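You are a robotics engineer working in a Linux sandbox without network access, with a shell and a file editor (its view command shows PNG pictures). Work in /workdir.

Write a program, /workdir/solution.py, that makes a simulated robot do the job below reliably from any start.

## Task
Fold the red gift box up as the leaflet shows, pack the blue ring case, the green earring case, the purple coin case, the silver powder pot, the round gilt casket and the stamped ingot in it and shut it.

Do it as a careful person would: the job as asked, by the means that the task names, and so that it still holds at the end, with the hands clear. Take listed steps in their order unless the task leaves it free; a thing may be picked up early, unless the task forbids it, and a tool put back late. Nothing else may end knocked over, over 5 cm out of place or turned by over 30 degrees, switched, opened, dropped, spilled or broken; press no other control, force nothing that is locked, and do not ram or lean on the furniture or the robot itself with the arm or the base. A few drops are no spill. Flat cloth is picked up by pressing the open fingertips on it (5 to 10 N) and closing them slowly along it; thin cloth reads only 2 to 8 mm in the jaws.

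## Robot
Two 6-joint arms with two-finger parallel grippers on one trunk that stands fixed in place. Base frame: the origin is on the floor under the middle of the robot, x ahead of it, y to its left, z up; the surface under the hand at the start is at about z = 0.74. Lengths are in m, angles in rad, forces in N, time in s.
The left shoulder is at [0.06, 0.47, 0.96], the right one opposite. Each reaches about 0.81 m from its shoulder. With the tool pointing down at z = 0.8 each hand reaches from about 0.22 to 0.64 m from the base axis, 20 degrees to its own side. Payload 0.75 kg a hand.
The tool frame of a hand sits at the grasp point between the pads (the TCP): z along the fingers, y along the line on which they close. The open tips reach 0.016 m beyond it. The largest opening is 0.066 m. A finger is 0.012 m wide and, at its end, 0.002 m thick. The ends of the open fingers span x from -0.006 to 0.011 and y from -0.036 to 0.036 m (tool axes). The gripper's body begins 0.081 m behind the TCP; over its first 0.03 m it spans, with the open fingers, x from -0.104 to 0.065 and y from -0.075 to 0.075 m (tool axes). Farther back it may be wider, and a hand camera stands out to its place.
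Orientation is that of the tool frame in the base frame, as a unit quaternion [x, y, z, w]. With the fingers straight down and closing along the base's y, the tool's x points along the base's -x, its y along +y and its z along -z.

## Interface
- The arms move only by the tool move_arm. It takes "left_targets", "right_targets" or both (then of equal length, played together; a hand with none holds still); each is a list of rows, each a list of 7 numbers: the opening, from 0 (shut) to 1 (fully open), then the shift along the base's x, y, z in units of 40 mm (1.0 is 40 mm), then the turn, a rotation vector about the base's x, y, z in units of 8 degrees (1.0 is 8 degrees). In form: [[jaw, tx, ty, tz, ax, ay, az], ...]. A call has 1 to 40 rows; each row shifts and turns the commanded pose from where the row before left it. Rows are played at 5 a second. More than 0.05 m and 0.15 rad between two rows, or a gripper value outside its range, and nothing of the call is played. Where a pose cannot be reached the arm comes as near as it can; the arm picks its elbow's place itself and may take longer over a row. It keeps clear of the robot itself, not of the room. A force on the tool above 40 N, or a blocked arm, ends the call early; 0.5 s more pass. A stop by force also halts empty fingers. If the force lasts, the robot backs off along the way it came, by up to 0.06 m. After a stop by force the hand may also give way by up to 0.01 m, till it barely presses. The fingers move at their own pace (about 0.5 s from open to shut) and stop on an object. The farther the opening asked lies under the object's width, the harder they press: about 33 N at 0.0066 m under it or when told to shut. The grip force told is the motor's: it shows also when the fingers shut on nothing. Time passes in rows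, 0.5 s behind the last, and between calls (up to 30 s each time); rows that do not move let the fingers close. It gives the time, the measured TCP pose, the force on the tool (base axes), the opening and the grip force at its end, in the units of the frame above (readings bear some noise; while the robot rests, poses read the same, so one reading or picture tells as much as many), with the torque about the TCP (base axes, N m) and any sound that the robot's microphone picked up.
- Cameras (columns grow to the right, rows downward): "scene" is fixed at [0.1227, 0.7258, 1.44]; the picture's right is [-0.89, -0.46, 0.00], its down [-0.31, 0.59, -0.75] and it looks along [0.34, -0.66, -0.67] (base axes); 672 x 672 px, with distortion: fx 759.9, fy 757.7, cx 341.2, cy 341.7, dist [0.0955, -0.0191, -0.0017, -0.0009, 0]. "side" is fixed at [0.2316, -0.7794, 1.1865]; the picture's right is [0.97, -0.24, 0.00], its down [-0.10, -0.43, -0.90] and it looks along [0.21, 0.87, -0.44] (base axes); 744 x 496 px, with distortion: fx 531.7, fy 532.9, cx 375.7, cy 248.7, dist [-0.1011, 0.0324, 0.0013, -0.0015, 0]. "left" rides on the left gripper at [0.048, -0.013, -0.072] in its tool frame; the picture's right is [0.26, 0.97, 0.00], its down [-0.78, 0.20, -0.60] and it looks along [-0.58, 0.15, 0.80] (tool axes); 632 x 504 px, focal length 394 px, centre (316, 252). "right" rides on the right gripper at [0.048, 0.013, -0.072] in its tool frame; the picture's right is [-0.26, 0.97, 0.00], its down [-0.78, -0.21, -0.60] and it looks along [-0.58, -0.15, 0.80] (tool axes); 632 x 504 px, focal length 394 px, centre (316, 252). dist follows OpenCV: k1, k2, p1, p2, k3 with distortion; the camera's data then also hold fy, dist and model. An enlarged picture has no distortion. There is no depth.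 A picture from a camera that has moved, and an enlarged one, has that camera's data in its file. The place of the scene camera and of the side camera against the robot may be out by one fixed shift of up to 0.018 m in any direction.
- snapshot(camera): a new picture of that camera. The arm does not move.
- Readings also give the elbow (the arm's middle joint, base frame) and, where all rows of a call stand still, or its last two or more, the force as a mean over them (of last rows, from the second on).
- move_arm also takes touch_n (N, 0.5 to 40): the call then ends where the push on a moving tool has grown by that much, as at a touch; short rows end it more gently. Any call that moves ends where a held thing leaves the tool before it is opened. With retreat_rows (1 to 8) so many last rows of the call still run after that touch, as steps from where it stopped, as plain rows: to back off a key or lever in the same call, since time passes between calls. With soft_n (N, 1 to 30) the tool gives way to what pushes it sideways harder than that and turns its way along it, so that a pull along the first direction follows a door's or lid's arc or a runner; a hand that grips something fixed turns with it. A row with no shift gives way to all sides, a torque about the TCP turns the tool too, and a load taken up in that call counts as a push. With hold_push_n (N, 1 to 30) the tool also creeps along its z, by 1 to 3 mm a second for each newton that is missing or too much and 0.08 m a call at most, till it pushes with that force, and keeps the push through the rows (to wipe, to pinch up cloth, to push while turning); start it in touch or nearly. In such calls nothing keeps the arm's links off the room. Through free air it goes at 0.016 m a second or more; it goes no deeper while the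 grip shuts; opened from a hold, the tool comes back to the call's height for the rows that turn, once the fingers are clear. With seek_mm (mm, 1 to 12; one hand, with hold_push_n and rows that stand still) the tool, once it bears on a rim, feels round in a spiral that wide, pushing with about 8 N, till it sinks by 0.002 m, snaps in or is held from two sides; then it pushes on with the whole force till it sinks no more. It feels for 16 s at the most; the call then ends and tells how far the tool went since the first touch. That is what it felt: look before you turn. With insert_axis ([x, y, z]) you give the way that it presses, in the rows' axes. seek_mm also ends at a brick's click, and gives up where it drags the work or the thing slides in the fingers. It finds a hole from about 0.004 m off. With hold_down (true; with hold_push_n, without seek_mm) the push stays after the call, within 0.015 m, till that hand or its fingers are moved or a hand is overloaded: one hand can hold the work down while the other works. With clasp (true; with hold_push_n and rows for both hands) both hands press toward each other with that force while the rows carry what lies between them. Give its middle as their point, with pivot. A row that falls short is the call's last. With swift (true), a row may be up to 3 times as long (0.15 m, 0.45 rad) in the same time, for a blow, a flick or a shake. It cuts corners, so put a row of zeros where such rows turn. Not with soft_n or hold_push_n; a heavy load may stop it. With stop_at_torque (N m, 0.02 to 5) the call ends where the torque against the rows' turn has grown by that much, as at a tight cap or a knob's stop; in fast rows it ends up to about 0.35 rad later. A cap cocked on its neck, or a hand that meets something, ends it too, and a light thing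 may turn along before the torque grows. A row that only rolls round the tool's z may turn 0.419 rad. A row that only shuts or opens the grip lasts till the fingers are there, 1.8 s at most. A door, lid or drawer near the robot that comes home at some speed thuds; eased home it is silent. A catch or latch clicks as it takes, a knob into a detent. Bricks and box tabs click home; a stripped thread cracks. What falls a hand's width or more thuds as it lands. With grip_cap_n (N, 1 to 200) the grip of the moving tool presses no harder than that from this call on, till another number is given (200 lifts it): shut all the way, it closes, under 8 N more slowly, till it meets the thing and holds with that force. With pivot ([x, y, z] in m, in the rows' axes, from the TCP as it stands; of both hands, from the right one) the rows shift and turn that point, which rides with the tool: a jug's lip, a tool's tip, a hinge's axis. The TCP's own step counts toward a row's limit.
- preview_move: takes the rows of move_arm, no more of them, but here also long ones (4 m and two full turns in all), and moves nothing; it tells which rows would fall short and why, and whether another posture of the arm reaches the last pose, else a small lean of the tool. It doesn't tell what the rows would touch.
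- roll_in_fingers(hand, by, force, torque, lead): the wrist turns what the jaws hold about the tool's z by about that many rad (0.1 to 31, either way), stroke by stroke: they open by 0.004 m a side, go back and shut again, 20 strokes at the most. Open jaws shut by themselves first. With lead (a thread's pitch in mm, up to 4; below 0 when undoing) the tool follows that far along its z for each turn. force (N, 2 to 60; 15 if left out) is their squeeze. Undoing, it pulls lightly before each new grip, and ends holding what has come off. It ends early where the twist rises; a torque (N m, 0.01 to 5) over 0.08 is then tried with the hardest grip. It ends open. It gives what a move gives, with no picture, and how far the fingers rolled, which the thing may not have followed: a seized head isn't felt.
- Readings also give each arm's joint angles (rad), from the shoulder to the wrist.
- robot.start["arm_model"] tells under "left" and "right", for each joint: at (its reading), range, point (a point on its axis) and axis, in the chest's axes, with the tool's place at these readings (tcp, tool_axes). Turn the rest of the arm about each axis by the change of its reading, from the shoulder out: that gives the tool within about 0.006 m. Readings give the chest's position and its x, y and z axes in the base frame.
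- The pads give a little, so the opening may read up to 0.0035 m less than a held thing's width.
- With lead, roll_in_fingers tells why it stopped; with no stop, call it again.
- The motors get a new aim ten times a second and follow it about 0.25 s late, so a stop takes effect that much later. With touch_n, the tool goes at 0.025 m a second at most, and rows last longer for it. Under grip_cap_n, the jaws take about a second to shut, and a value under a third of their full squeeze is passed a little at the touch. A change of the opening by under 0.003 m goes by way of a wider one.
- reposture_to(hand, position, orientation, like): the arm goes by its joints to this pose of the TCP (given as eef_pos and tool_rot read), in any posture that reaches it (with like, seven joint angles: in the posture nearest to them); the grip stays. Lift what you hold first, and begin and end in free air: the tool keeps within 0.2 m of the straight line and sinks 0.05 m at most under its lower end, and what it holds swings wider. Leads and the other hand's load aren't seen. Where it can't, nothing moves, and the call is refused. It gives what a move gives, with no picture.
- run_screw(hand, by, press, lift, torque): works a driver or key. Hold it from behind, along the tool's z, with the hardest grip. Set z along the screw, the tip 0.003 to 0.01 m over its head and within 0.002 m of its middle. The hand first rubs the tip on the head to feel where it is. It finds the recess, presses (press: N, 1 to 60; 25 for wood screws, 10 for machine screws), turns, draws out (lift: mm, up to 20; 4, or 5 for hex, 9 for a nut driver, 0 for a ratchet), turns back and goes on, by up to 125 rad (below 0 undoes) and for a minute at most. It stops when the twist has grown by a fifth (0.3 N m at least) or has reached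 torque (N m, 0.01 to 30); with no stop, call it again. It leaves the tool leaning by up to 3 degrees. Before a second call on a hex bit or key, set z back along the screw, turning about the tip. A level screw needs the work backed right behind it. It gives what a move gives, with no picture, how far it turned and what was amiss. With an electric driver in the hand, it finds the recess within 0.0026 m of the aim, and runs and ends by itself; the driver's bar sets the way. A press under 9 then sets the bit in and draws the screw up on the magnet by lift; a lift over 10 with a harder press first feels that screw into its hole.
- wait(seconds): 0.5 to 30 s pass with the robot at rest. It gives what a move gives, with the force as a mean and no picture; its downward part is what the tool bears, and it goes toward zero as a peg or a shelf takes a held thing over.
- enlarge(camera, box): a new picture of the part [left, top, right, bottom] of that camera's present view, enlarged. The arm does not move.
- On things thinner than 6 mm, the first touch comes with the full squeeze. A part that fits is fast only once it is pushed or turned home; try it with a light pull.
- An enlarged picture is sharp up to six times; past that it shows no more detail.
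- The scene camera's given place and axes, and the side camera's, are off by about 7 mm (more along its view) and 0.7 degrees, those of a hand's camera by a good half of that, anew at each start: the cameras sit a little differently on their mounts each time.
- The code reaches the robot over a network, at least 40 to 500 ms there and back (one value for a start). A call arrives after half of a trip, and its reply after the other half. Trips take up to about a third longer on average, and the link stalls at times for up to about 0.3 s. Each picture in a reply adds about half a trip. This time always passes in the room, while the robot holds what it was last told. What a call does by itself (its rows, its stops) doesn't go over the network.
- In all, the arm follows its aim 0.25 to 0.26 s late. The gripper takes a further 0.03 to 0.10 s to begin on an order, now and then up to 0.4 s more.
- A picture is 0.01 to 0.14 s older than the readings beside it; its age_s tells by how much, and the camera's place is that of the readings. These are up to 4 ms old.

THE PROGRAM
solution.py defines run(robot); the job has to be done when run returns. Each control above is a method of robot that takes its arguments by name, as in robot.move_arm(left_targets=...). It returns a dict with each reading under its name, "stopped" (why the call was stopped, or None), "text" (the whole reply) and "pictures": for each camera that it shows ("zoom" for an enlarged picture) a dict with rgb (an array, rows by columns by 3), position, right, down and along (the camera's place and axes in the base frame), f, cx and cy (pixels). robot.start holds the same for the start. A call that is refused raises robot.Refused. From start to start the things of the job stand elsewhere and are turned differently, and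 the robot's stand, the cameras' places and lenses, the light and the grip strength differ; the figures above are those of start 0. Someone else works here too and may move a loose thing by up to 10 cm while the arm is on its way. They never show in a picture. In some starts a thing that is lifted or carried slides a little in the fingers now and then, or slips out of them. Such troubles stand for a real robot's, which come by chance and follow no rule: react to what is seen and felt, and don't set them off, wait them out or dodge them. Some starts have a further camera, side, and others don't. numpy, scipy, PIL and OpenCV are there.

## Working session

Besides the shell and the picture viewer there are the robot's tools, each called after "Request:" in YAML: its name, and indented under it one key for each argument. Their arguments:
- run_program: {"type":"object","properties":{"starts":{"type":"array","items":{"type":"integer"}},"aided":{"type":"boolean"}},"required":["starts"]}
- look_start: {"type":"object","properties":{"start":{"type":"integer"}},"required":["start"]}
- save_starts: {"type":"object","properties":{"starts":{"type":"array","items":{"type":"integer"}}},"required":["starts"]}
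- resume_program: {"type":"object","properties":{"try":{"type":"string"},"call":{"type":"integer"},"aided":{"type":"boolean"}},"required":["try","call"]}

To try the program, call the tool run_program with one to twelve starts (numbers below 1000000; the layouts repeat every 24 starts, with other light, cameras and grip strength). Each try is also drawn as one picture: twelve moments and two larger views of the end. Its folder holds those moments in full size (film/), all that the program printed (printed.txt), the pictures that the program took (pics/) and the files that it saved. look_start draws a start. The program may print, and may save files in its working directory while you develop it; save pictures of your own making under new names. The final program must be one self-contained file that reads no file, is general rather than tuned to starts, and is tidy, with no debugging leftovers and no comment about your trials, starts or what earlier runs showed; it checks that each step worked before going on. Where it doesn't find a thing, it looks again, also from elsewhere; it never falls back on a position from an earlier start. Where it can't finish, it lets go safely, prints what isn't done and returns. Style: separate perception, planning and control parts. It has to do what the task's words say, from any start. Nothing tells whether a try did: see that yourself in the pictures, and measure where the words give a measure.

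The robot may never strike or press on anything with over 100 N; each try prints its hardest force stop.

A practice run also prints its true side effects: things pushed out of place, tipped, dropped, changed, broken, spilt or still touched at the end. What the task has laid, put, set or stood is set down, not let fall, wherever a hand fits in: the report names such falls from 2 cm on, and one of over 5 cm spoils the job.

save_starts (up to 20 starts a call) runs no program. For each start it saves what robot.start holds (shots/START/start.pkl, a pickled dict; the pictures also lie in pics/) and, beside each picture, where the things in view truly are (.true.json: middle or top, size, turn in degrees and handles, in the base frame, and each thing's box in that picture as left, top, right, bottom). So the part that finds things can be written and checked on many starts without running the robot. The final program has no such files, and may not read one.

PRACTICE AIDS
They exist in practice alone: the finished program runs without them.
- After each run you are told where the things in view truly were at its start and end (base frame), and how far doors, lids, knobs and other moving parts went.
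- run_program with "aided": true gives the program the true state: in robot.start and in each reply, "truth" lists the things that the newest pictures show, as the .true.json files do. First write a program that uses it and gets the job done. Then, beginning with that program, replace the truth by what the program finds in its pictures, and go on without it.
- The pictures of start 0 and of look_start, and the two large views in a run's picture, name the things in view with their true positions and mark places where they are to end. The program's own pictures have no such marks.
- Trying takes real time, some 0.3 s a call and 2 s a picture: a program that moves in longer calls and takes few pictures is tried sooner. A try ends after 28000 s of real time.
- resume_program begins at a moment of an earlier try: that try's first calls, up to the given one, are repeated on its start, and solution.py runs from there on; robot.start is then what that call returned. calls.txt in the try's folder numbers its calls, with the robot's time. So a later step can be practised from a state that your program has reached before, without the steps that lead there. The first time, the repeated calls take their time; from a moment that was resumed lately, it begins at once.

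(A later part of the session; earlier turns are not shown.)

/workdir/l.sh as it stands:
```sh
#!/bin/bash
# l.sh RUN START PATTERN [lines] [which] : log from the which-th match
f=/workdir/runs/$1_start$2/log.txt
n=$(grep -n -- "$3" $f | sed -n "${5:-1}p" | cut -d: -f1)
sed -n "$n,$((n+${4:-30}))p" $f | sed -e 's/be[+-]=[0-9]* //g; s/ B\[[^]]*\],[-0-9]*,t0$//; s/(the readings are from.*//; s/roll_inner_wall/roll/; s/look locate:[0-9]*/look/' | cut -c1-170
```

```bash
cd /workdir && for s in 0 9; do n=$(grep -n "== raise" runs/022_start$s/log.txt | head -1 | cut -d: -f1); sed -n "$((n-2)),$((n+36))p" runs/022_start$s/log.txt | grep -v effort | sed -e 's/bear[+-]=[0-9]* *//g; s/ r\[[^]]*\]//; s/ B\[.*t0$//' | cut -c1-150; done
```

```text
sed: invalid option -- '2'
Usage: sed [OPTION]... {script-only-if-no-other-script} [input-file]...

  -n, --quiet, --silent
                 suppress automatic printing of pattern space
      --debug
                 annotate program execution
  -e script, --expression=script
                 add the script to the commands to be executed
  -f script-file, --file=script-file
                 add the contents of script-file to the commands to be executed
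  --follow-symlinks
                 follow symlinks when processing in place
  -i[SUFFIX], --in-place[=SUFFIX]
                 edit files in place (makes backup if SUFFIX supplied)
  -l N, --line-length=N
                 specify the desired line-wrap length for the 'l' command
  --posix
                 disable all GNU extensions.
  -E, -r, --regexp-extended
                 use extended regular expressions in the script
                 (for portability use POSIX -E).
  -s, --separate
                 consider files as separate rather than as a single,
                 continuous long stream.
      --sandbox
                 operate in sandbox mode (disable e/r/w commands).
  -u, --unbuffered
                 load minimal amounts of data from the input files and flush
                 the output buffers more often
  -z, --null-data
                 separate lines by NUL characters
      --help     display this help and exit
      --version  output version information and exit

If no -e, --expression, -f, or --file option is given, then the first
non-option argument is taken as the sed script to interpret.  All
remaining arguments are names of input files; if no input files are
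specified, then the standard input is read.

GNU sed home page: <https://www.gnu.org/software/sed/>.
General help using GNU software: <https://www.gnu.org/gethelp/>.
sed: invalid option -- '2'
Usage: sed [OPTION]... {script-only-if-no-other-script} [input-file]...

  -n, --quiet, --silent
                 suppress automatic printing of pattern space
      --debug
                 annotate program execution
  -e script, --expression=script
                 add the script to the commands to be executed
  -f script-file, --file=script-file
                 add the contents of script-file to the commands to be executed
  --follow-symlinks
                 follow symlinks when processing in place
  -i[SUFFIX], --in-place[=SUFFIX]
                 edit files in place (makes backup if SUFFIX supplied)
  -l N, --line-length=N
                 specify the desired line-wrap length for the 'l' command
  --posix
                 disable all GNU extensions.
  -E, -r, --regexp-extended
                 use extended regular expressions in the script
                 (for portability use POSIX -E).
  -s, --separate
                 consider files as separate rather than as a single,
                 continuous long stream.
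      --sandbox
                 operate in sandbox mode (disable e/r/w commands).
  -u, --unbuffered
                 load minimal amounts of data from the input files and flush
                 the output buffers more often
  -z, --null-data
                 separate lines by NUL characters
      --help     display this help and exit
      --version  output version information and exit

If no -e, --expression, -f, or --file option is given, then the first
non-option argument is taken as the sed script to interpret.  All
remaining arguments are names of input files; if no input files are
specified, then the standard input is read.

GNU sed home page: <https://www.gnu.org/software/sed/>.
General help using GNU software: <https://www.gnu.org/gethelp/>.
```

```bash
cd /workdir && grep -n -A26 "def bend_top" src/*.py | cut -d- -f3- | cut -c1-300; for s in 0 9; do n=$(grep -n "== inner" runs/022_start$s/log.txt | head -1 | cut -d: -f1); sed -n "$((n+8)),$((n+70))p" runs/022_start$s/log.txt | grep -v effort | sed -e 's/bear[+-]=[0-9]* *//g; s/ r\[[^]]*\]//; s/ B\[.*t0$//' | cut -c1-130; done
```

```text
src/more1.py:24:def bend_top(J,end,short):
    A,E,h=J.arms,J.est,J.right; keys=bend_keys(end,short); back=[keys[-1],clamp_key(9,100,2.5),clamp_key(13,76,2)]
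    g=choose_grip(J,'front',lambda g:[across(g,*k[:4]) for k in PLOUGH+keys+[clamp_key(13,76,110)]],[h],0); print('== bend',g.lean,end,short)
    A.move({h:h.swing(*across(g,-160,85,30,-42),gap=WIDE)+h.stay(1)},learn=True); A.look(h); g.place()
    A.move({h:h.line(*across(g,*PLOUGH[0]),gap=0.03)},learn=True,grip_cap_n=40)
    A.move({h:sweep(g,PLOUGH[:3])},tag='under'); trace(g,PLOUGH[2:],7,chunk=3,tag='plough')
    trace(g,[(*clamp_key(48,10,44)[:2],0,-40),clamp_key(48,10,30),clamp_key(46,10,10)],6,jaws=0.022,tag='astride'); trace(g,[clamp_key(46,10,10),keys[0]],4,jaws=0.011,exact=True,tag='deep')
    A.zoom('side',J.at(0,-100,30),0.1); A.move({h:h.stay(4,gap=0)},tag='clamp')
    for i in range(4): trace(g,keys[i:i+2],6,tag=f'bend{i}')
    A.zoom('side',J.at(0,-100,30),0.1); A.read(J.robot.wait(seconds=2.5)); A.n+=1; A.report(h,'dwell'); h.strain=np.zeros(6)
    A.move({h:sweep(g,back)+h.stay(2,gap=0.03)+h.line(*across(g,*clamp_key(13,76,110)),gap=WIDE)},tag='off')
    E.disturb(0.004,1.5); from_truth(J); locate(J,h)
def loose_roll(J):
    A,E,h=J.arms,J.est,J.right; keys=LOOSE; g=choose_grip(J,'front',lambda g:[across(g,*k[:4]) for k in keys],[h],0); print('== loose',g.lean)
    A.move({h:h.line(*across(g,*keys[0]),gap=WIDE)+sweep(g,keys[:2],14)},learn=True,grip_cap_n=40); A.move({h:sweep(g,keys[1:4])})
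    for i,j in((3,7),(7,8),(8,9),(9,10),(10,11),(11,13)):
        if not trace(g,keys[i:j+1],6 if j<9 else 4,tag=f'roll{j}',most=18): break
    finish_roll(J,g,keys[-1])
def overview(J):
    A,E=J.arms,J.est
    for x,y,az,pitch,roll in((0.30,0.30,-25,100,0),(0.42,0.42,0,95,50),(0.44,0.22,-30,92,-55)):
        A.move({h:h.swing(np.array([x,y*h.side,0.97]),aim(az*h.side,pitch,roll*h.side)) for h in A.hands},learn=True)
        for h in A.hands: A.dump(h,'table'); J.shots.append((h.name,h.q,A.snap(h)))
#177 look r True (56, 61, 0.8) (44, 48)
   guess 25
#179 land r e[0.1 2.8 1.9] F[-1 0 19] o65.3 g0 | top=1 fear-=88 fear+=89 side-=86 side+=87
   lever -0.53 tilt -3.8
#180 level r e[0.0 0.6 -1.2] F[-5 -3 14] o65.5 g0 | top=1 fear-=88 fear+=89 side-=86 side+=87
   lever -0.03 tilt -3.1
#181 level r e[0.1 0.0 -0.5] F[-8 -6 18] o66.2 g0 | top=1 fear-=88 fear+=89 side-=86 side+=87
   lever 0.18 tilt -2.7
#182 shut r e[0.5 -2.3 -0.3] F[-7 -6 29] o62.0 g12 | top=1 fear-=88 fear+=89 side-=86 side+=87
#183 turn->56,51 r e[2.5 -5.8 -2.1] F[-6 -14 23] o44.7 g12 | inner=53 top=6 fear-=88 fear+=89 side-=86 side+=87
#185 look r True (49, 54, 5.2) (46, 48)
   guess 26
#189 land l e[1.5 -1.3 1.1] F[-2 4 12] o0.0 g24 | side+=87 side-=86 fear+=89 fear-=88
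== bend 4 128 0
#192 look r True (99, 123, 1.5) 
#194 under r e[-0.9 -0.5 -0.1] F[-5 -2 5] o29.6 g0 | inner=21 top=1 side+=87 fear+=89
#198 plough r e[2.4 -1.1 0.6] F[1 -2 -8] o30.0 g1 | inner=39 top=9 front=30 fear+=89 side+=87
#202 astride r e[2.8 -3.1 1.5] F[3 -5 5] o22.7 g2 | inner=38 top=9 front=30 fear+=89 fear-=87
#204 deep r e[-3.2 1.1 -0.7] F[2 -3 2] o11.0 g2 | top=4 inner=22 front=44 fear+=89 fear-=87
#205 deep r e[-3.8 1.4 -1.2] F[-6 -6 1] o11.0 g2 | top=4 inner=22 front=44 fear+=89 fear-=87
#206 deep r e[-2.0 1.5 -0.7] F[-4 -4 -4] o11.0 g1 | top=4 inner=22 front=44 fear+=89 fear-=87
#207 deep r e[-1.3 2.0 0.0] F[7 2 -6] o11.0 g2 | top=4 inner=22 front=45 fear+=89 fear-=87
#209 clamp r e[0.1 -0.8 -0.2] F[5 2 -0] o2.2 g33 | top=3 inner=9 front=48 fear+=89 fear-=87
#211 bend0 r e[-0.5 5.4 4.6] F[-8 -4 6] o2.5 g33 | top=18 inner=12 front=49 fear+=89 fear-=87
#213 bend1 r e[-0.2 -1.3 -0.1] F[-10 -6 7] o3.5 g33 | top=59 inner=12 front=27 fear+=89 fear-=87
#215 bend2 r e[0.6 -1.5 1.8] F[-11 -9 7] o2.7 g33 | inner=11 top=86 front=18 fear+=89 fear-=87
#218 bend3 r e[1.8 -3.0 0.7] F[-13 -17 11] o2.9 g33 | inner=25 top=107 front=7 fear+=89 fear-=87
#220 dwell r e[0.3 0.1 0.0] F[-13 -15 10] o2.9 g33 | inner=25 top=108 front=7 fear+=89 fear-=87
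#221 off r e[-0.8 -0.2 -4.6] F[1 2 -6] o65.9 g0 | inner=18 side+=87 top=61 side-=86
#222 look r True (59, 68, 2.7) 
== loose 0
#230 roll7 r e[4.2 -2.2 0.3] F[-7 -8 3] o65.9 g0 | top=61 inner=19 front=88 fear+=89 fear-=92
#233 roll8 r e[0.5 -1.0 0.3] F[-2 -10 8] o51.3 g1 | top=60 inner=19 front=91 fear+=93 fear-=94
#236 roll9 r e[1.4 -2.2 -0.7] F[3 0 0] o43.2 g1 | top=71 inner=28 front=85 fear+=90 fear-=91
   TEXT stopped in row 1 (right hand): the held thing left the tool; the commanded pose is now the measured one
#237 roll9 l e[1.2 0.2 0.1] F[2 0 11] o0.0 g24 | top=68 inner=28 front=90 back=1 fear+=91 fear-=94 B[0.407, -0.044, 0.742],2,t1
#237 roll9 r e[0.9 0.0 1.5] F[-0 -5 -8] o40.2 g3 | top=68 inner=28 front=90 back=1 fear+=91 fear-=94 B[0.407, -0.044, 0.742],2,t1
#239 roll10 r e[2.4 -0.5 3.7] F[5 3 0] o34.7 g1 | top=78 inner=32 front=86 fear+=92 fear-=91
   TEXT stopped in row 2 (right hand): the held thing left the tool; the commanded pose is now the measured one
#240 roll10 l e[1.4 1.1 0.2] F[5 -4 11] o0.0 g25 | top=80 inner=31 front=87 fear+=91 fear-=91
#240 roll10 r e[-0.4 0.8 4.1] F[-2 -7 0] o34.0 g3 | top=80 inner=31 front=87 fear+=91 fear-=91
   TEXT stopped in row 2 (right hand): the held thing left the tool; the commanded pose is now the measured one
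   TEXT stopped in row 1 (right hand): the held thing left the tool; the commanded pose is now the measured one
   TEXT stopped in row 1 (right hand): the held thing left the tool; the commanded pose is now the measured one
#244 roll11 r e[1.0 3.6 3.4] F[6 5 1] o24.3 g2 | top=96 inner=39 front=89 fear+=90 fear-=90
   TEXT stopped in row 2 (right hand): the held thing left the tool; the commanded pose is now the measured one
#245 roll11 l e[2.0 1.3 0.3] F[0 0 2] o0.0 g24 | top=96 inner=46 front=88 fear+=90 fear-=90
   TEXT stopped in row 1 (right hand): the held thing left the tool; the commanded pose is now the measured one
#245 roll11 r e[0.8 2.2 2.6] F[-1 -1 0] o21.1 g3 | top=96 inner=46 front=88 fear+=90 fear-=90
   TEXT stopped in row 1 (right hand): the held thing left the tool; the commanded pose is now the measured one
#246 roll11 l e[1.9 1.4 0.2] F[8 -7 8] o0.0 g24 | top=96 inner=45 front=88 fear+=90 fear-=90
#246 roll11 r e[0.7 2.3 2.8] F[-5 -7 4] o21.1 g3 | top=96 inner=45 front=88 fear+=90 fear-=90
#197 shut r e[0.1 0.9 -0.2] F[-5 -4 24] o56.3 g12 | fear-=89 fear+=90 side-=86 side+=87
#198 turn->54,51 r e[-0.2 -1.3 -3.4] F[-2 -0 3] o41.6 g0 | top=1 inner=16 fear-=89 fear+=90 side-=86 side+=87
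   TEXT stopped in row 9 (right hand): the held thing left the tool; the commanded pose is now the measured one
#199 turn->54,51 l e[1.1 2.6 1.3] F[1 0 -5] o0.1 g21 | top=1 inner=16 fear-=89 fear+=90 side-=86 side+=87
#199 turn->54,51 r e[0.3 -0.3 -5.0] F[3 1 5] o37.2 g0 | top=1 inner=16 fear-=89 fear+=90 side-=86 side+=87
#201 look r True (54, 57, 0.9) (43, 45)
   guess 25
#207 land l e[0.8 -0.9 0.2] F[-5 4 12] o0.1 g21 | side+=87 side-=86 fear+=89 fear-=89
== bend 0 128 -2
#210 look r True (118, 127, 0.9) 
#212 under r e[-0.1 -2.6 -0.7] F[-6 -4 4] o30.3 g0 | inner=16 top=2 front=1 side+=87 fear+=89
#216 plough r e[-0.6 0.9 0.8] F[-1 -2 -9] o30.6 g1 | inner=28 top=9 front=36 fear+=89 side+=87
#220 astride r e[2.1 -2.7 0.0] F[-1 -6 5] o23.0 g2 | inner=22 top=6 front=34 fear+=89 fear-=88
#222 deep r e[-2.4 4.3 -0.4] F[-5 -9 4] o11.7 g2 | top=4 inner=17 front=46 fear+=89 fear-=88
#223 deep r e[-3.9 4.0 -1.7] F[11 4 -8] o11.5 g1 | top=3 inner=17 front=46 fear-=88 fear+=89
#224 deep r e[-5.0 2.4 -1.4] F[-1 -0 -10] o11.4 g1 | top=3 inner=17 front=44 fear-=88 fear+=89
#225 deep r e[-1.5 2.5 -0.3] F[3 0 -9] o11.5 g1 | top=3 inner=17 front=45 fear+=89 fear-=88
#227 clamp r e[1.3 0.4 0.9] F[-0 0 -3] o2.5 g26 | inner=9 front=51 fear+=89 fear-=88
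#229 bend0 r e[-0.5 5.7 4.7] F[-8 -0 2] o4.1 g26 | top=14 inner=12 front=51 fear+=89 fear-=88
#231 bend1 r e[-0.1 -0.8 0.4] F[-11 -3 7] o5.5 g26 | top=60 inner=14 front=28 fear+=89 fear-=88
#233 bend2 r e[0.8 -3.6 -0.9] F[-11 -7 8] o2.5 g26 | inner=13 top=90 front=12 fear+=89 fear-=88
#236 bend3 r e[1.1 -3.2 0.3] F[-14 -16 12] o3.2 g26 | inner=27 top=105 front=4 fear+=89 fear-=88
#238 dwell r e[0.2 0.1 -0.4] F[-11 -12 11] o3.2 g26 | inner=27 top=106 front=4 fear+=89 fear-=88
#239 off r e[-0.8 -2.3 -3.3] F[0 0 -6] o65.4 g0 | inner=15 side+=87 top=61 side-=86
#240 look r False (39, 76, 1.2) 
   VISION FAILED, truth used
#241 look r False (39, 73, 0.8) 
== loose 0
#249 roll7 r e[4.8 -2.2 2.1] F[-8 -8 4] o65.9 g1 | top=60 inner=15 front=90 fear+=92 fear-=93
#252 roll8 r e[0.2 -1.9 -0.5] F[-4 -9 4] o52.5 g2 | top=59 inner=15 front=91 fear+=93 fear-=93
#255 roll9 r e[2.3 -0.6 1.1] F[-1 -10 -0] o40.4 g7 | top=71 inner=23 front=91 back=1 fear+=93 fear-=93 B[0.41, -0.052, 0.742],2,t1
#257 roll10 r e[3.2 -1.9 1.1] F[7 4 -0] o34.6 g1 | top=88 inner=24 front=88 fear+=91 fear-=90
   TEXT stopped in row 2 (right hand): the held thing left the tool; the commanded pose is now the measured one
#258 roll10 l e[2.4 0.9 0.1] F[1 2 15] o0.1 g21 | top=88 inner=23 front=90 fear+=91 fear-=91
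#258 roll10 r e[-0.9 2.3 1.4] F[-1 -8 1] o34.8 g2 | top=88 inner=23 front=90 fear+=91 fear-=91
   TEXT stopped in row 2 (right hand): the held thing left the tool; the commanded pose is now the measured one
#261 roll11 r e[-2.3 4.2 5.2] F[7 7 2] o22.5 g4 | top=97 inner=35 front=90 fear-=90 fear+=90
   TEXT stopped in row 2 (right hand): the held thing left the tool; the commanded pose is now the measured one
#262 roll11 l e[2.3 0.8 -0.1] F[2 1 14] o0.1 g21 | top=98 inner=37 front=90 fear-=90 fear+=90
#262 roll11 r e[-2.2 3.9 4.7] F[-10 -11 6] o21.4 g5 | top=98 inner=37 front=90 fear-=90 fear+=90
#264 roll13 r e[-1.5 6.4 6.3] F[-11 -9 10] o14.8 g26 | top=98 front=90 inner=57 fear-=90 fear+=90
#266 nip r e[0.1 -0.1 0.2] F[-0 1 3] o14.9 g14 | top=98 front=90 inner=57 fear-=90 fear+=90
#267 true r e[-1.3 6.6 6.5] F[-10 -4 6] o15.0 g13 | top=98 front=90 inner=57 fear-=90 fear+=90
#268 true r e[-1.1 6.6 6.4] F[3 7 10] o14.9 g14 | top=98 front=90 inner=57 fear-=90 fear+=90
#269 true r e[-1.1 6.5 6.4] F[2 9 13] o15.0 g13 | top=98 front=90 inner=58 fear-=90 fear+=90
#270 true r e[-1.1 6.4 6.3] F[1 9 15] o14.9 g14 | top=98 front=90 inner=58 fear-=90 fear+=90
#272 down r e[-1.0 6.3 12.2] F[-11 -4 23] o14.9 g13 | top=98 front=90 inner=58 fear-=90 fear+=90
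#273 squeeze r e[0.1 0.0 0.1] F[-1 2 15] o14.6 g26 | top=98 front=90 inner=58 fear-=90 fear+=90
```

```bash
cd /workdir && sed -n 1,23p src/more1.py | cut -c1-300; for s in 2 20 8; do n=$(grep -n "== bend" runs/022_start$s/log.txt | head -1 | cut -d: -f1); [ -n "$n" ] && sed -n "$n,$((n+44))p" runs/022_start$s/log.txt | grep -v "effort\|TEXT\| l e" | sed -e 's/bear[+-]=[0-9]* *//g; s/ r\[[^]]*\]//; s/ B\[.*t0$//; s/side[+-]=[0-9]* *//g' | cut -c1-110 | head -24; done
```

```text
def find_table_edge(shots):
    """The table's near edge as x = a + b*y, from (view, camera pose) pairs."""
    xs=np.arange(0.235,0.385,0.001); ys=np.arange(-0.46,0.46,0.004); X,Y=np.meshgrid(xs,ys); P=np.stack([X,Y,np.full_like(X,TABLE)],-1); total=np.zeros(X.shape,np.float32)
    for v,cam in shots:
        uv=v.pixels(P,cam); im=np.log(v.sample(v.rgb,uv)+8); ok=v.inside(uv)&((P-cam[1])@cam[0][:,2]>0.05)&(v.sample(v.red,uv)<0.1)
        near,far=np.roll(im,3,1),np.roll(im,-3,1); wood=(far[...,0]-far[...,2]>0.12)&(far[...,1]>np.log(75))
        step=np.clip((far-near)@[0.5,0.5,0]+1.5*((far-near)@[1,0,-1]),0,0.6)*wood*np.roll(ok,3,1)*np.roll(ok,-3,1)
        total[:,3:-3]+=step[:,3:-3]
    best=(0,)
    for b in np.arange(-0.012,0.0121,0.004):
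        score=cv2.warpAffine(total,np.array([[1,b*4,b*ys[0]*1000],[0,1,0]]),total.shape[::-1],flags=cv2.INTER_LINEAR|cv2.WARP_INVERSE_MAP).sum(0); score=cv2.blur(score[None],(5,1))[0]
        if score.max()>best[0]: best=(score.max(),xs[score.argmax()],b,np.median(score))
    return best

def front_point(front,r,out=0.0):
    a=np.radians(front); return np.array([-69,1.5])+r*np.array([-np.cos(a),np.sin(a)])+out*np.array([-np.sin(a),-np.cos(a)])
def clamp_key(front,top,short):
    e=np.radians(front+top); return(*(front_point(front,47)+short*np.array([-np.cos(e),np.sin(e)])),0,front+top-90)
def outer_key(y,z,gap,tilt): return y+gap*np.cos(np.radians(tilt)),z-gap*np.sin(np.radians(tilt)),gap,tilt
PLOUGH=[outer_key(y,z,30,-42) for y,z in((-182,34),(-180,6),(-154,6),(-149,24),(-139,45),(-124,62))]
def bend_keys(end,short): return [clamp_key(46,8,short),clamp_key(38,35,short+0.5),clamp_key(26,65,short+1),clamp_key(14,95,short+2),clamp_key(5,end,short+3)]
LOOSE=[outer_key(y,z,66,t) for y,z,t in((-150,75,-42),(-136,22,-42),(-124,4.5,-42),(-110,4.5,-42),(-104,20,-44),(-96,31,-48),(-84,39,-52),(-71,41,-52))]
for y,z,tilt in((-36,66,-48),(-39,50,-38),(-42,39,-24),(-50,31,-10),(-56,28,-3),(-60.5,27,0)): LOOSE.append((y,z,(y+70.5)/np.cos(np.radians(tilt)),tilt))
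== bend 4 131 -1
#182 look r True (79, 88, 0.8) 
#184 under r e[1.7 -0.5 -0.4] F[-7 -4 4] o30.3 g0 | inner=16 top=3 front=1 fear+=88 
#188 plough r e[0.0 0.4 1.0] F[-1 -2 -9] o30.4 g1 | inner=25 back=1 top=8 front=35 fear+=88 B[0.411, -0.055, 0
#192 astride r e[1.0 -2.3 -0.6] F[3 -3 3] o22.4 g1 | inner=20 top=6 front=34 fear+=88 fear-=89
#194 deep r e[-0.4 1.5 0.5] F[-8 -8 4] o11.9 g2 | top=4 inner=16 front=44 fear+=88 fear-=89
#195 deep r e[-0.4 1.7 0.3] F[6 -1 0] o11.7 g2 | top=4 inner=16 front=44 fear+=88 fear-=89
#196 deep r e[-0.5 1.6 0.3] F[9 2 -6] o11.6 g2 | top=4 inner=16 front=44 fear+=88 fear-=89
#197 deep r e[-0.9 0.0 -1.1] F[9 3 -6] o11.2 g0 | top=4 inner=16 front=42 fear+=88 fear-=89
#199 clamp r e[-0.0 -0.3 0.1] F[5 2 -0] o2.7 g24 | top=5 inner=10 front=46 fear+=88 fear-=89
#201 bend0 r e[-0.8 3.6 3.3] F[-10 -6 9] o3.6 g24 | top=18 inner=14 front=46 fear+=88 fear-=89
#203 bend1 r e[-0.6 -0.5 0.3] F[-11 -9 9] o4.0 g25 | top=59 inner=14 front=27 fear+=88 fear-=89
#205 bend2 r e[-0.1 -1.3 -0.4] F[-11 -12 7] o2.6 g24 | inner=12 top=89 front=13 fear+=88 fear-=89
#208 bend3 r e[0.6 -1.1 3.3] F[-14 -18 12] o3.1 g24 | inner=24 top=106 front=9 fear+=88 fear-=89
#210 dwell r e[0.2 0.4 0.1] F[-7 -9 10] o2.9 g24 | inner=24 top=108 front=9 fear+=88 fear-=89
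#211 off r e[-1.0 4.1 -1.1] F[0 0 -6] o65.9 g0 | inner=13 top=61 
#212 look r True (87, 92, 2.5) 
== loose 0
#220 roll7 r e[7.0 -2.4 1.8] F[-8 -8 4] o65.9 g0 | inner=13 top=61 front=87 fear+=89 fear-=89
#223 roll8 r e[1.6 -0.4 1.0] F[-4 -7 6] o51.9 g1 | top=59 inner=13 front=91 fear+=93 fear-=93
#226 roll9 r e[1.2 -1.5 1.6] F[-0 -1 0] o43.6 g0 | top=74 inner=19 front=86 fear+=89 fear-=90
#227 roll9 r e[0.6 1.4 2.4] F[-2 -11 -5] o39.0 g9 | top=72 inner=20 front=91 fear+=92 fear-=94
#229 roll10 r e[1.7 1.5 4.5] F[6 2 1] o35.0 g1 | top=86 inner=22 front=87 fear+=90 fear-=89
#230 roll10 r e[0.5 1.8 3.5] F[-7 -7 6] o33.8 g1 | top=89 inner=23 front=86 fear+=89 fear-=89
== bend 0 122 1
#200 look r True (104, 121, 2.8) 
#202 under r e[-0.4 0.2 -0.8] F[-6 -3 5] o30.1 g0 | inner=20 top=2 fear+=89
#206 plough r e[0.8 0.1 0.8] F[0 -4 -7] o30.3 g1 | inner=33 top=9 front=34 fear+=89 
#210 astride r e[2.0 -1.9 0.1] F[-7 -10 4] o22.9 g2 | inner=25 top=7 front=35 fear+=89 fear-=89
#212 deep r e[3.0 -8.4 -1.0] F[-13 -23 15] o12.4 g4 | inner=22 top=5 front=34 fear+=89 fear-=89
#213 deep r e[-1.1 8.0 0.1] F[-4 -9 4] o8.2 g3 | inner=15 front=52 fear+=89 fear-=89
#214 deep r e[-6.0 5.5 -3.9] F[9 4 -10] o11.6 g1 | top=1 inner=15 front=46 fear-=89 fear+=89
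#215 deep r e[-2.3 -0.2 -1.0] F[-1 -1 -10] o11.6 g1 | top=2 inner=15 front=43 fear+=89 fear-=89
#217 clamp r e[1.6 0.1 1.5] F[4 1 -4] o2.3 g33 | top=3 inner=9 front=49 fear+=89 fear-=89
#219 bend0 r e[-0.4 2.4 3.9] F[-12 -7 7] o2.6 g33 | top=21 inner=12 front=47 fear+=89 fear-=89
#221 bend1 r e[0.6 -2.8 -0.7] F[-12 -11 6] o2.1 g33 | top=59 inner=12 front=27 fear+=89 fear-=89
#223 bend2 r e[1.9 -3.0 0.9] F[-15 -17 10] o2.5 g34 | inner=14 top=83 front=17 fear+=89 fear-=89
#225 bend3 r e[2.6 -4.0 0.8] F[-15 -22 11] o3.1 g33 | inner=26 top=101 front=7 fear+=89 fear-=89
#227 dwell r e[0.3 0.2 -0.1] F[-13 -20 10] o3.1 g34 | inner=24 top=102 front=7 fear+=89 fear-=89
#228 off r e[2.2 0.5 -0.6] F[1 1 -6] o65.7 g0 | inner=15 top=58 
#229 look r False (41, 87, 2.0) 
   VISION FAILED, truth used
#230 look r False (38, 85, 1.4) 
== loose 0
#238 roll7 r e[5.9 -3.4 2.6] F[-5 -9 5] o65.7 g0 | inner=15 top=57 front=88 fear+=89 fear-=93
#241 roll8 r e[2.5 -1.7 0.4] F[-3 -10 6] o52.2 g1 | top=56 inner=16 front=91 fear+=97 fear-=96
#245 roll9 r e[0.2 -0.1 2.8] F[-5 -4 4] o40.0 g1 | top=68 inner=24 front=88 fear-=94 fear+=91
#246 roll9 r e[1.9 3.6 3.7] F[5 -5 0] o41.6 g4 | top=64 inner=24 front=91 fear-=98 fear+=101
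```

```bash
cd /workdir && ./l.sh 024 9 "== crease" 50; ./l.sh 024 5 "== crease ('inner" 30
```

```text
== crease ('side-', (86, 154)) t=127
== slide [0.404 0.06  0.   ] t=132
#47 slide:1576 l at[-2 183 4] e[-1.9 2.8 0.7] F[-6 7 20] o0.1 | 
#47 slide:1576 r at[-5 -93 2] e[-4.7 -0.8 -0.7] F[-7 -5 18] o0.1 | 
#48 slide:1583 l at[12 287 4] e[-2.2 0.3 -0.1] F[5 -8 7] o0.1 | 
#48 slide:1583 r at[-6 2 3] e[12.4 -10.9 0.7] F[-6 -13 14] o0.1 | 
#49 let_go:1568 l at[-1 193 56] e[1.0 0.2 -0.5] F[0 0 -7] o0.1 | 
#49 let_go:1568 r at[-6 -93 53] e[-1.1 -0.3 -3.1] F[0 0 -6] o0.1 | 
#51 look l ok 124/145 m0,5 0.9s B[0.4138 0.0471 3.1]  | 
#52 look r ok 147/168 m0,0 1.0s B[0.4133 0.0472 3.0]  | 
#55 look l ok 100/114 m0,1 0.8s B[0.4135 0.0471 3.0]  | 
== prise left lean4 rest-0 t=155
#57 land:1633 l at[-119 37 1] e[-1.8 2.4 -0.8] F[-2 4 20] o65.8 | 
#58 prise:1671 l at[-115 37 1] e[0.8 0.1 0.0] F[-4 6 24] o56.5 | 
#59 prise:1677 l at[-108 36 21] e[-4.6 -1.0 -0.9] F[-11 6 22] o43.3 | s-=55
#60 leave:1648 l at[-121 36 56] e[-0.8 -0.3 -2.6] F[6 -11 -4] o65.7 | s-=26
#62 look l ok 102/102 m0,1 47/47 1.9s B[0.4184 0.0465 3.3] s-=25 | s-=26
== prise left lean4 rest25 t=170
#64 land:1633 l at[-118 36 2] e[-3.3 1.3 -0.6] F[-3 4 18] o65.1 | s-=26
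#65 prise:1671 l at[-112 37 2] e[2.0 0.3 -0.1] F[-1 3 20] o51.5 | s-=26
#66 prise:1677 l at[-104 36 19] e[-1.4 -0.0 -2.2] F[-10 4 19] o36.9 | s-=79
#67 leave:1648 l at[-119 36 57] e[-1.1 -0.0 -1.7] F[6 -10 -5] o65.9 | s-=38
#69 look l ok 98/109 m0,1 47/55 1.9s B[0.4236 0.0464 3.3] s-=38 | s-=38
== wrap left lean6 rest38 goal154 t=185
#71 land:1633 l at[-109 37 3] e[-3.1 1.8 -0.5] F[-3 3 19] o65.3 | s-=38
#72   TEXT stopped in row 19 (left hand): the force on the tool passed its limit at 40 N 
#72 wrap:1698 BLOCKED l at[-100 33 22] e[-18.4 -4.3 14.7] F[1 -0 5] o54.5 | s-=38
#73 leave:1648 l at[-111 30 62] e[2.5 -3.3 4.0] F[7 -11 -4] o66.1 | s-=38
#74 crease:1733 l at[-78 70 112] e[3.8 -2.6 4.6] F[7 -10 -4] o66.1 | s-=38
#75 look l ok 97/110 m0,1 51/61 1.4s B[0.4371 0.0455 4.0] s-=38 be-=-6 | s-=38
== slide [0.404 0.06  0.   ] t=208
#80 slide:1576 l at[-2 182 3] e[-2.2 2.0 -0.1] F[-5 5 19] o0.1 | 
#80 slide:1576 r at[-2 -94 3] e[-1.7 -1.7 -0.1] F[-6 -6 15] o0.0 | 
#81 slide:1583 l at[-23 197 3] e[-1.1 -1.1 0.2] F[9 -7 5] o0.1 | 
#81 slide:1583 r at[-33 -83 3] e[7.2 -6.7 0.4] F[12 7 7] o0.0 | 
#82 let_go:1568 l at[-1 187 55] e[1.4 -0.5 -0.8] F[-0 -0 -7] o0.1 | 
#82 let_go:1568 r at[-3 -95 52] e[-1.9 -1.5 -4.3] F[-0 1 -6] o0.0 | 
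#84 look l ok 120/141 m0,3 0.6s B[0.4099 0.0541 1.4] s-=38 be-=-6 | s-=38
#85 look r ok 104/112 m0,0 0.8s B[0.4104 0.0543 1.5] s-=38 be-=-6 | s-=38
#88 look l ok 90/102 m0,1 0.9s B[0.4105 0.0544 1.5] s-=38 be-=-5 | s-=38
== wrap left lean4 rest38 goal154 t=231
#90 land:1633 l at[-109 38 3] e[-3.2 2.6 -0.8] F[-4 5 20] o65.4 | s-=38
#91   TEXT stopped in row 18 (left hand): the force on the tool passed its limit at 40 N 
#91 wrap:1698 BLOCKED l at[-99 35 22] e[-18.1 -2.1 14.5] F[1 -0 4] o52.7 | s-=38
#92 leave:1648 l at[-112 32 61] e[1.7 -3.2 2.9] F[5 -11 -5] o66.2 | s-=38
#93 crease:1733 l at[-78 73 112] e[4.2 -2.5 3.7] F[6 -8 -4] o66.2 | s-=38
#94 look l ok 92/111 m0,1 44/58 1.8s B[0.4224 0.0534 1.7] s-=38 be-=-6 | s-=38
== wrap left lean4 rest38 goal154 t=245
#96 land:1633 l at[-109 37 3] e[-3.3 2.0 -0.5] F[-3 5 18] o65.4 | s-=38
#97   TEXT stopped in row 15 (left hand): the force on the tool passed its limit at 40 N 
#97 wrap:1698 BLOCKED l at[-102 36 18] e[-20.2 -1.5 10.3] F[9 -8 2] o39.2 | s-=61
== crease ('inner', (14,)) t=682
#282 look r ok 88/124 m1,0 0.6s B[0.4117 -0.0503 0.2] s+=86 fe+=88 s-=80 fe-=88 | fe-=88 s-=86 fe+=87 s+=86
== prise right lean8 rest-1 t=684
#284 land:1633 r at[-7 -146 2] e[-1.7 -3.2 -0.2] F[1 1 20] o66.0 | fe-=88 s-=86 fe+=87 s+=86
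#285 land:1633 r at[-9 -146 1] e[-1.8 -0.6 -0.5] F[6 5 1] o65.9 | fe-=88 s-=86 fe+=87 s+=86
#286 prise:1671 r at[-10 -143 1] e[-1.0 -0.2 -0.5] F[-3 -3 20] o50.1 | fe-=88 s-=86 fe+=87 s+=86
#287 prise:1677 r at[-8 -128 19] e[0.5 0.7 -4.7] F[-1 -8 15] o37.6 | inner=4 fe-=92 s-=92 fe+=87 s+=86 top=2
#288 leave:1648 r at[-9 -142 59] e[-1.1 0.1 0.5] F[8 8 -4] o66.1 | inner=4 fe-=89 s-=88 fe+=87 s+=86 top=2
#290 look r ok 115/121 m0,0 55/57 1.3s B[0.4067 -0.0462 1.7] top=4 s+=86 fe+=87 s-=80 fe-=88 | inner=4 fe-=89 s-=88 fe+=87 s+=86 top=2
== prise right lean8 rest5 t=698
#292 land:1633 r at[-8 -146 2] e[-2.5 -3.3 0.3] F[-4 -1 24] o66.1 | inner=4 fe-=89 s-=88 fe+=87 s+=86 top=2
#293 land:1633 r at[-8 -146 2] e[-0.7 -0.1 -0.3] F[9 8 2] o65.5 | inner=4 fe-=89 s-=88 fe+=87 s+=86 top=2
#294 land:1633 r at[-8 -146 2] e[0.0 0.0 -0.6] F[-4 -3 13] o65.6 | inner=4 fe-=89 s-=88 fe+=87 s+=86 top=2
#295 land:1633 r at[-8 -146 2] e[-0.0 0.1 -0.3] F[-6 -7 15] o65.6 | inner=4 fe-=89 s-=88 fe+=87 s+=86 top=2
#296 prise:1671 r at[-9 -140 2] e[-0.6 1.9 0.0] F[-3 -3 23] o53.7 | inner=4 fe-=89 s-=88 fe+=87 s+=86 top=2
#297 prise:1677 r at[-7 -131 22] e[0.8 -2.3 -0.9] F[-4 -12 20] o44.7 | inner=55 fe-=88 s-=88 fe+=87 s+=86 top=8
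#298 leave:1648 r at[-7 -147 57] e[0.3 -0.6 -2.1] F[9 7 -4] o66.1 | inner=24 fe-=82 s-=87 fe+=87 s+=86
#300 look r ok 101/119 m1,0 56/57 1.6s B[0.4055 -0.0429 1.5] top=4 inner=20 s+=86 fe+=87 s-=80 fe-=88 | inner=24 fe-=82 s-=87 fe+=87 s+=86
#302 locate:1539 l at[-110 125 99] e[13.5 21.3 1.4] F[-3 8 3] o66.0 | fe-=82 s-=87
#303 look l ok 151/179 m0,1 0.9s B[0.4053 -0.0411 1.5] top=4 inner=19 s+=85 fe+=86 s-=86 fe-=89 | fe-=82 s-=87
#304 hold_down:1558 l at[36 77 8] e[26.1 24.8 -3.4] F[-1 1 3] o0.1 | s-=87 fe+=87 s+=86
#305 hold_down:1559 l at[37 75 4] e[26.5 22.8 0.6] F[-8 10 22] o0.1 | s-=87 fe+=87 s+=86
#306 hold_down:1561 l at[37 75 4] e[22.5 19.0 0.1] F[-4 3 24] o0.1 | s-=87 fe+=87 s+=86
#308 look r ok 82/89 m0,0 0.7s B[0.4050 -0.0415 1.6] top=4 inner=20 s+=86 fe+=86 s-=87 fe-=89 | inner=24 s+=86
== plough_front  t=731
#310 plough_front:1788 r at[1 -141 16] e[1.2 1.4 0.1] F[-6 -4 5] o30.1 | inner=24 fe+=87 s+=86
#311 plough_front:1788 r at[2 -130 55] e[1.7 -2.4 -2.3] F[-0 -2 -7] o30.4 | back=8 front=4 inner=27 fe+=87 s+=86 top=4 B[0.405 -0.043 0.750],2,t8
#312 plough_front:1788 r at[4 -56 96] e[3.5 -2.7 -1.5] F[-7 -6 2] o30.4 | back=33 front=4 inner=24 fe-=82 fe+=87 s+=86 top=3 B[0.405 -0.033 0.779],2,t33
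#313 plough_front:1791 r at[-1 -167 87] e[-1.0 0.3 -1.4] F[6 1 -6] o29.8 | back=9 inner=24 s+=86 top=3 B[0.405 -0.043 0.752],2,t9
== roll tight t=745
#315 roll:1808 r at[0 -128 43] e[0.3 0.2 0.4] F[-7 -2 4] o0.0 | back=7 inner=24 fe-=82 fe+=87 s+=86 top=2 B[0.405 -0.043 0.750],2,t7
```

```bash
cd /workdir && ls && wc -l fin/*.py && cat b.sh l.sh
```

```text
b.sh
cal1.py
cal2.py
cal3.py
cal4.py
cal5.py
ch.py
dry.py
dry2.py
e1.py
e10.py
e11.py
e12.py
e13.py
e14.py
e15.py
e16.py
e17.py
e2.py
e3.py
e4.py
e5.py
e6.py
e7.py
e8.py
e9.py
exlib.py
fin
fitarm.py
fitfr.py
fitk.py
fitk2.py
kin.py
l.sh
last.sh
lay.py
lg.sh
lg2.sh
lib.py
mk.sh
mz.py
pics
reach.py
rp.py
runs
shots
solution.py
src
src_015
src_019
src_020
st.py
start0
t1.py
tmp
tq.py
ts.py
util.py
x24.py
   306 fin/1_models.py
   577 fin/2_perception.py
   407 fin/3_planning.py
   683 fin/4_control.py
   186 fin/5_job.py
    95 fin/dev.py
  2254 total
#!/bin/bash
# b.sh [dev [xN.py]] : builds solution.py from fin/
cd /workdir; cat fin/[1-5]_*.py > solution.py
if [ "$1" = dev ]; then cat fin/dev.py $2 >> solution.py; fi
python3 -c "import ast;ast.parse(open('solution.py').read())"; wc -l solution.py
#!/bin/bash
# l.sh RUN START PATTERN [lines] [which] : log from the which-th match
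f=/workdir/runs/$1_start$2/log.txt
n=$(grep -n -- "$3" $f | sed -n "${5:-1}p" | cut -d: -f1)
sed -n "$n,$((n+${4:-30}))p" $f | sed -e 's/be[+-]=[0-9]* //g; s/ B\[[^]]*\],[-0-9]*,t0$//; s/(the readings are from.*//; s/roll_inner_wall/roll/; s/look locate:[0-9]*/look/' | cut -c1-170
```

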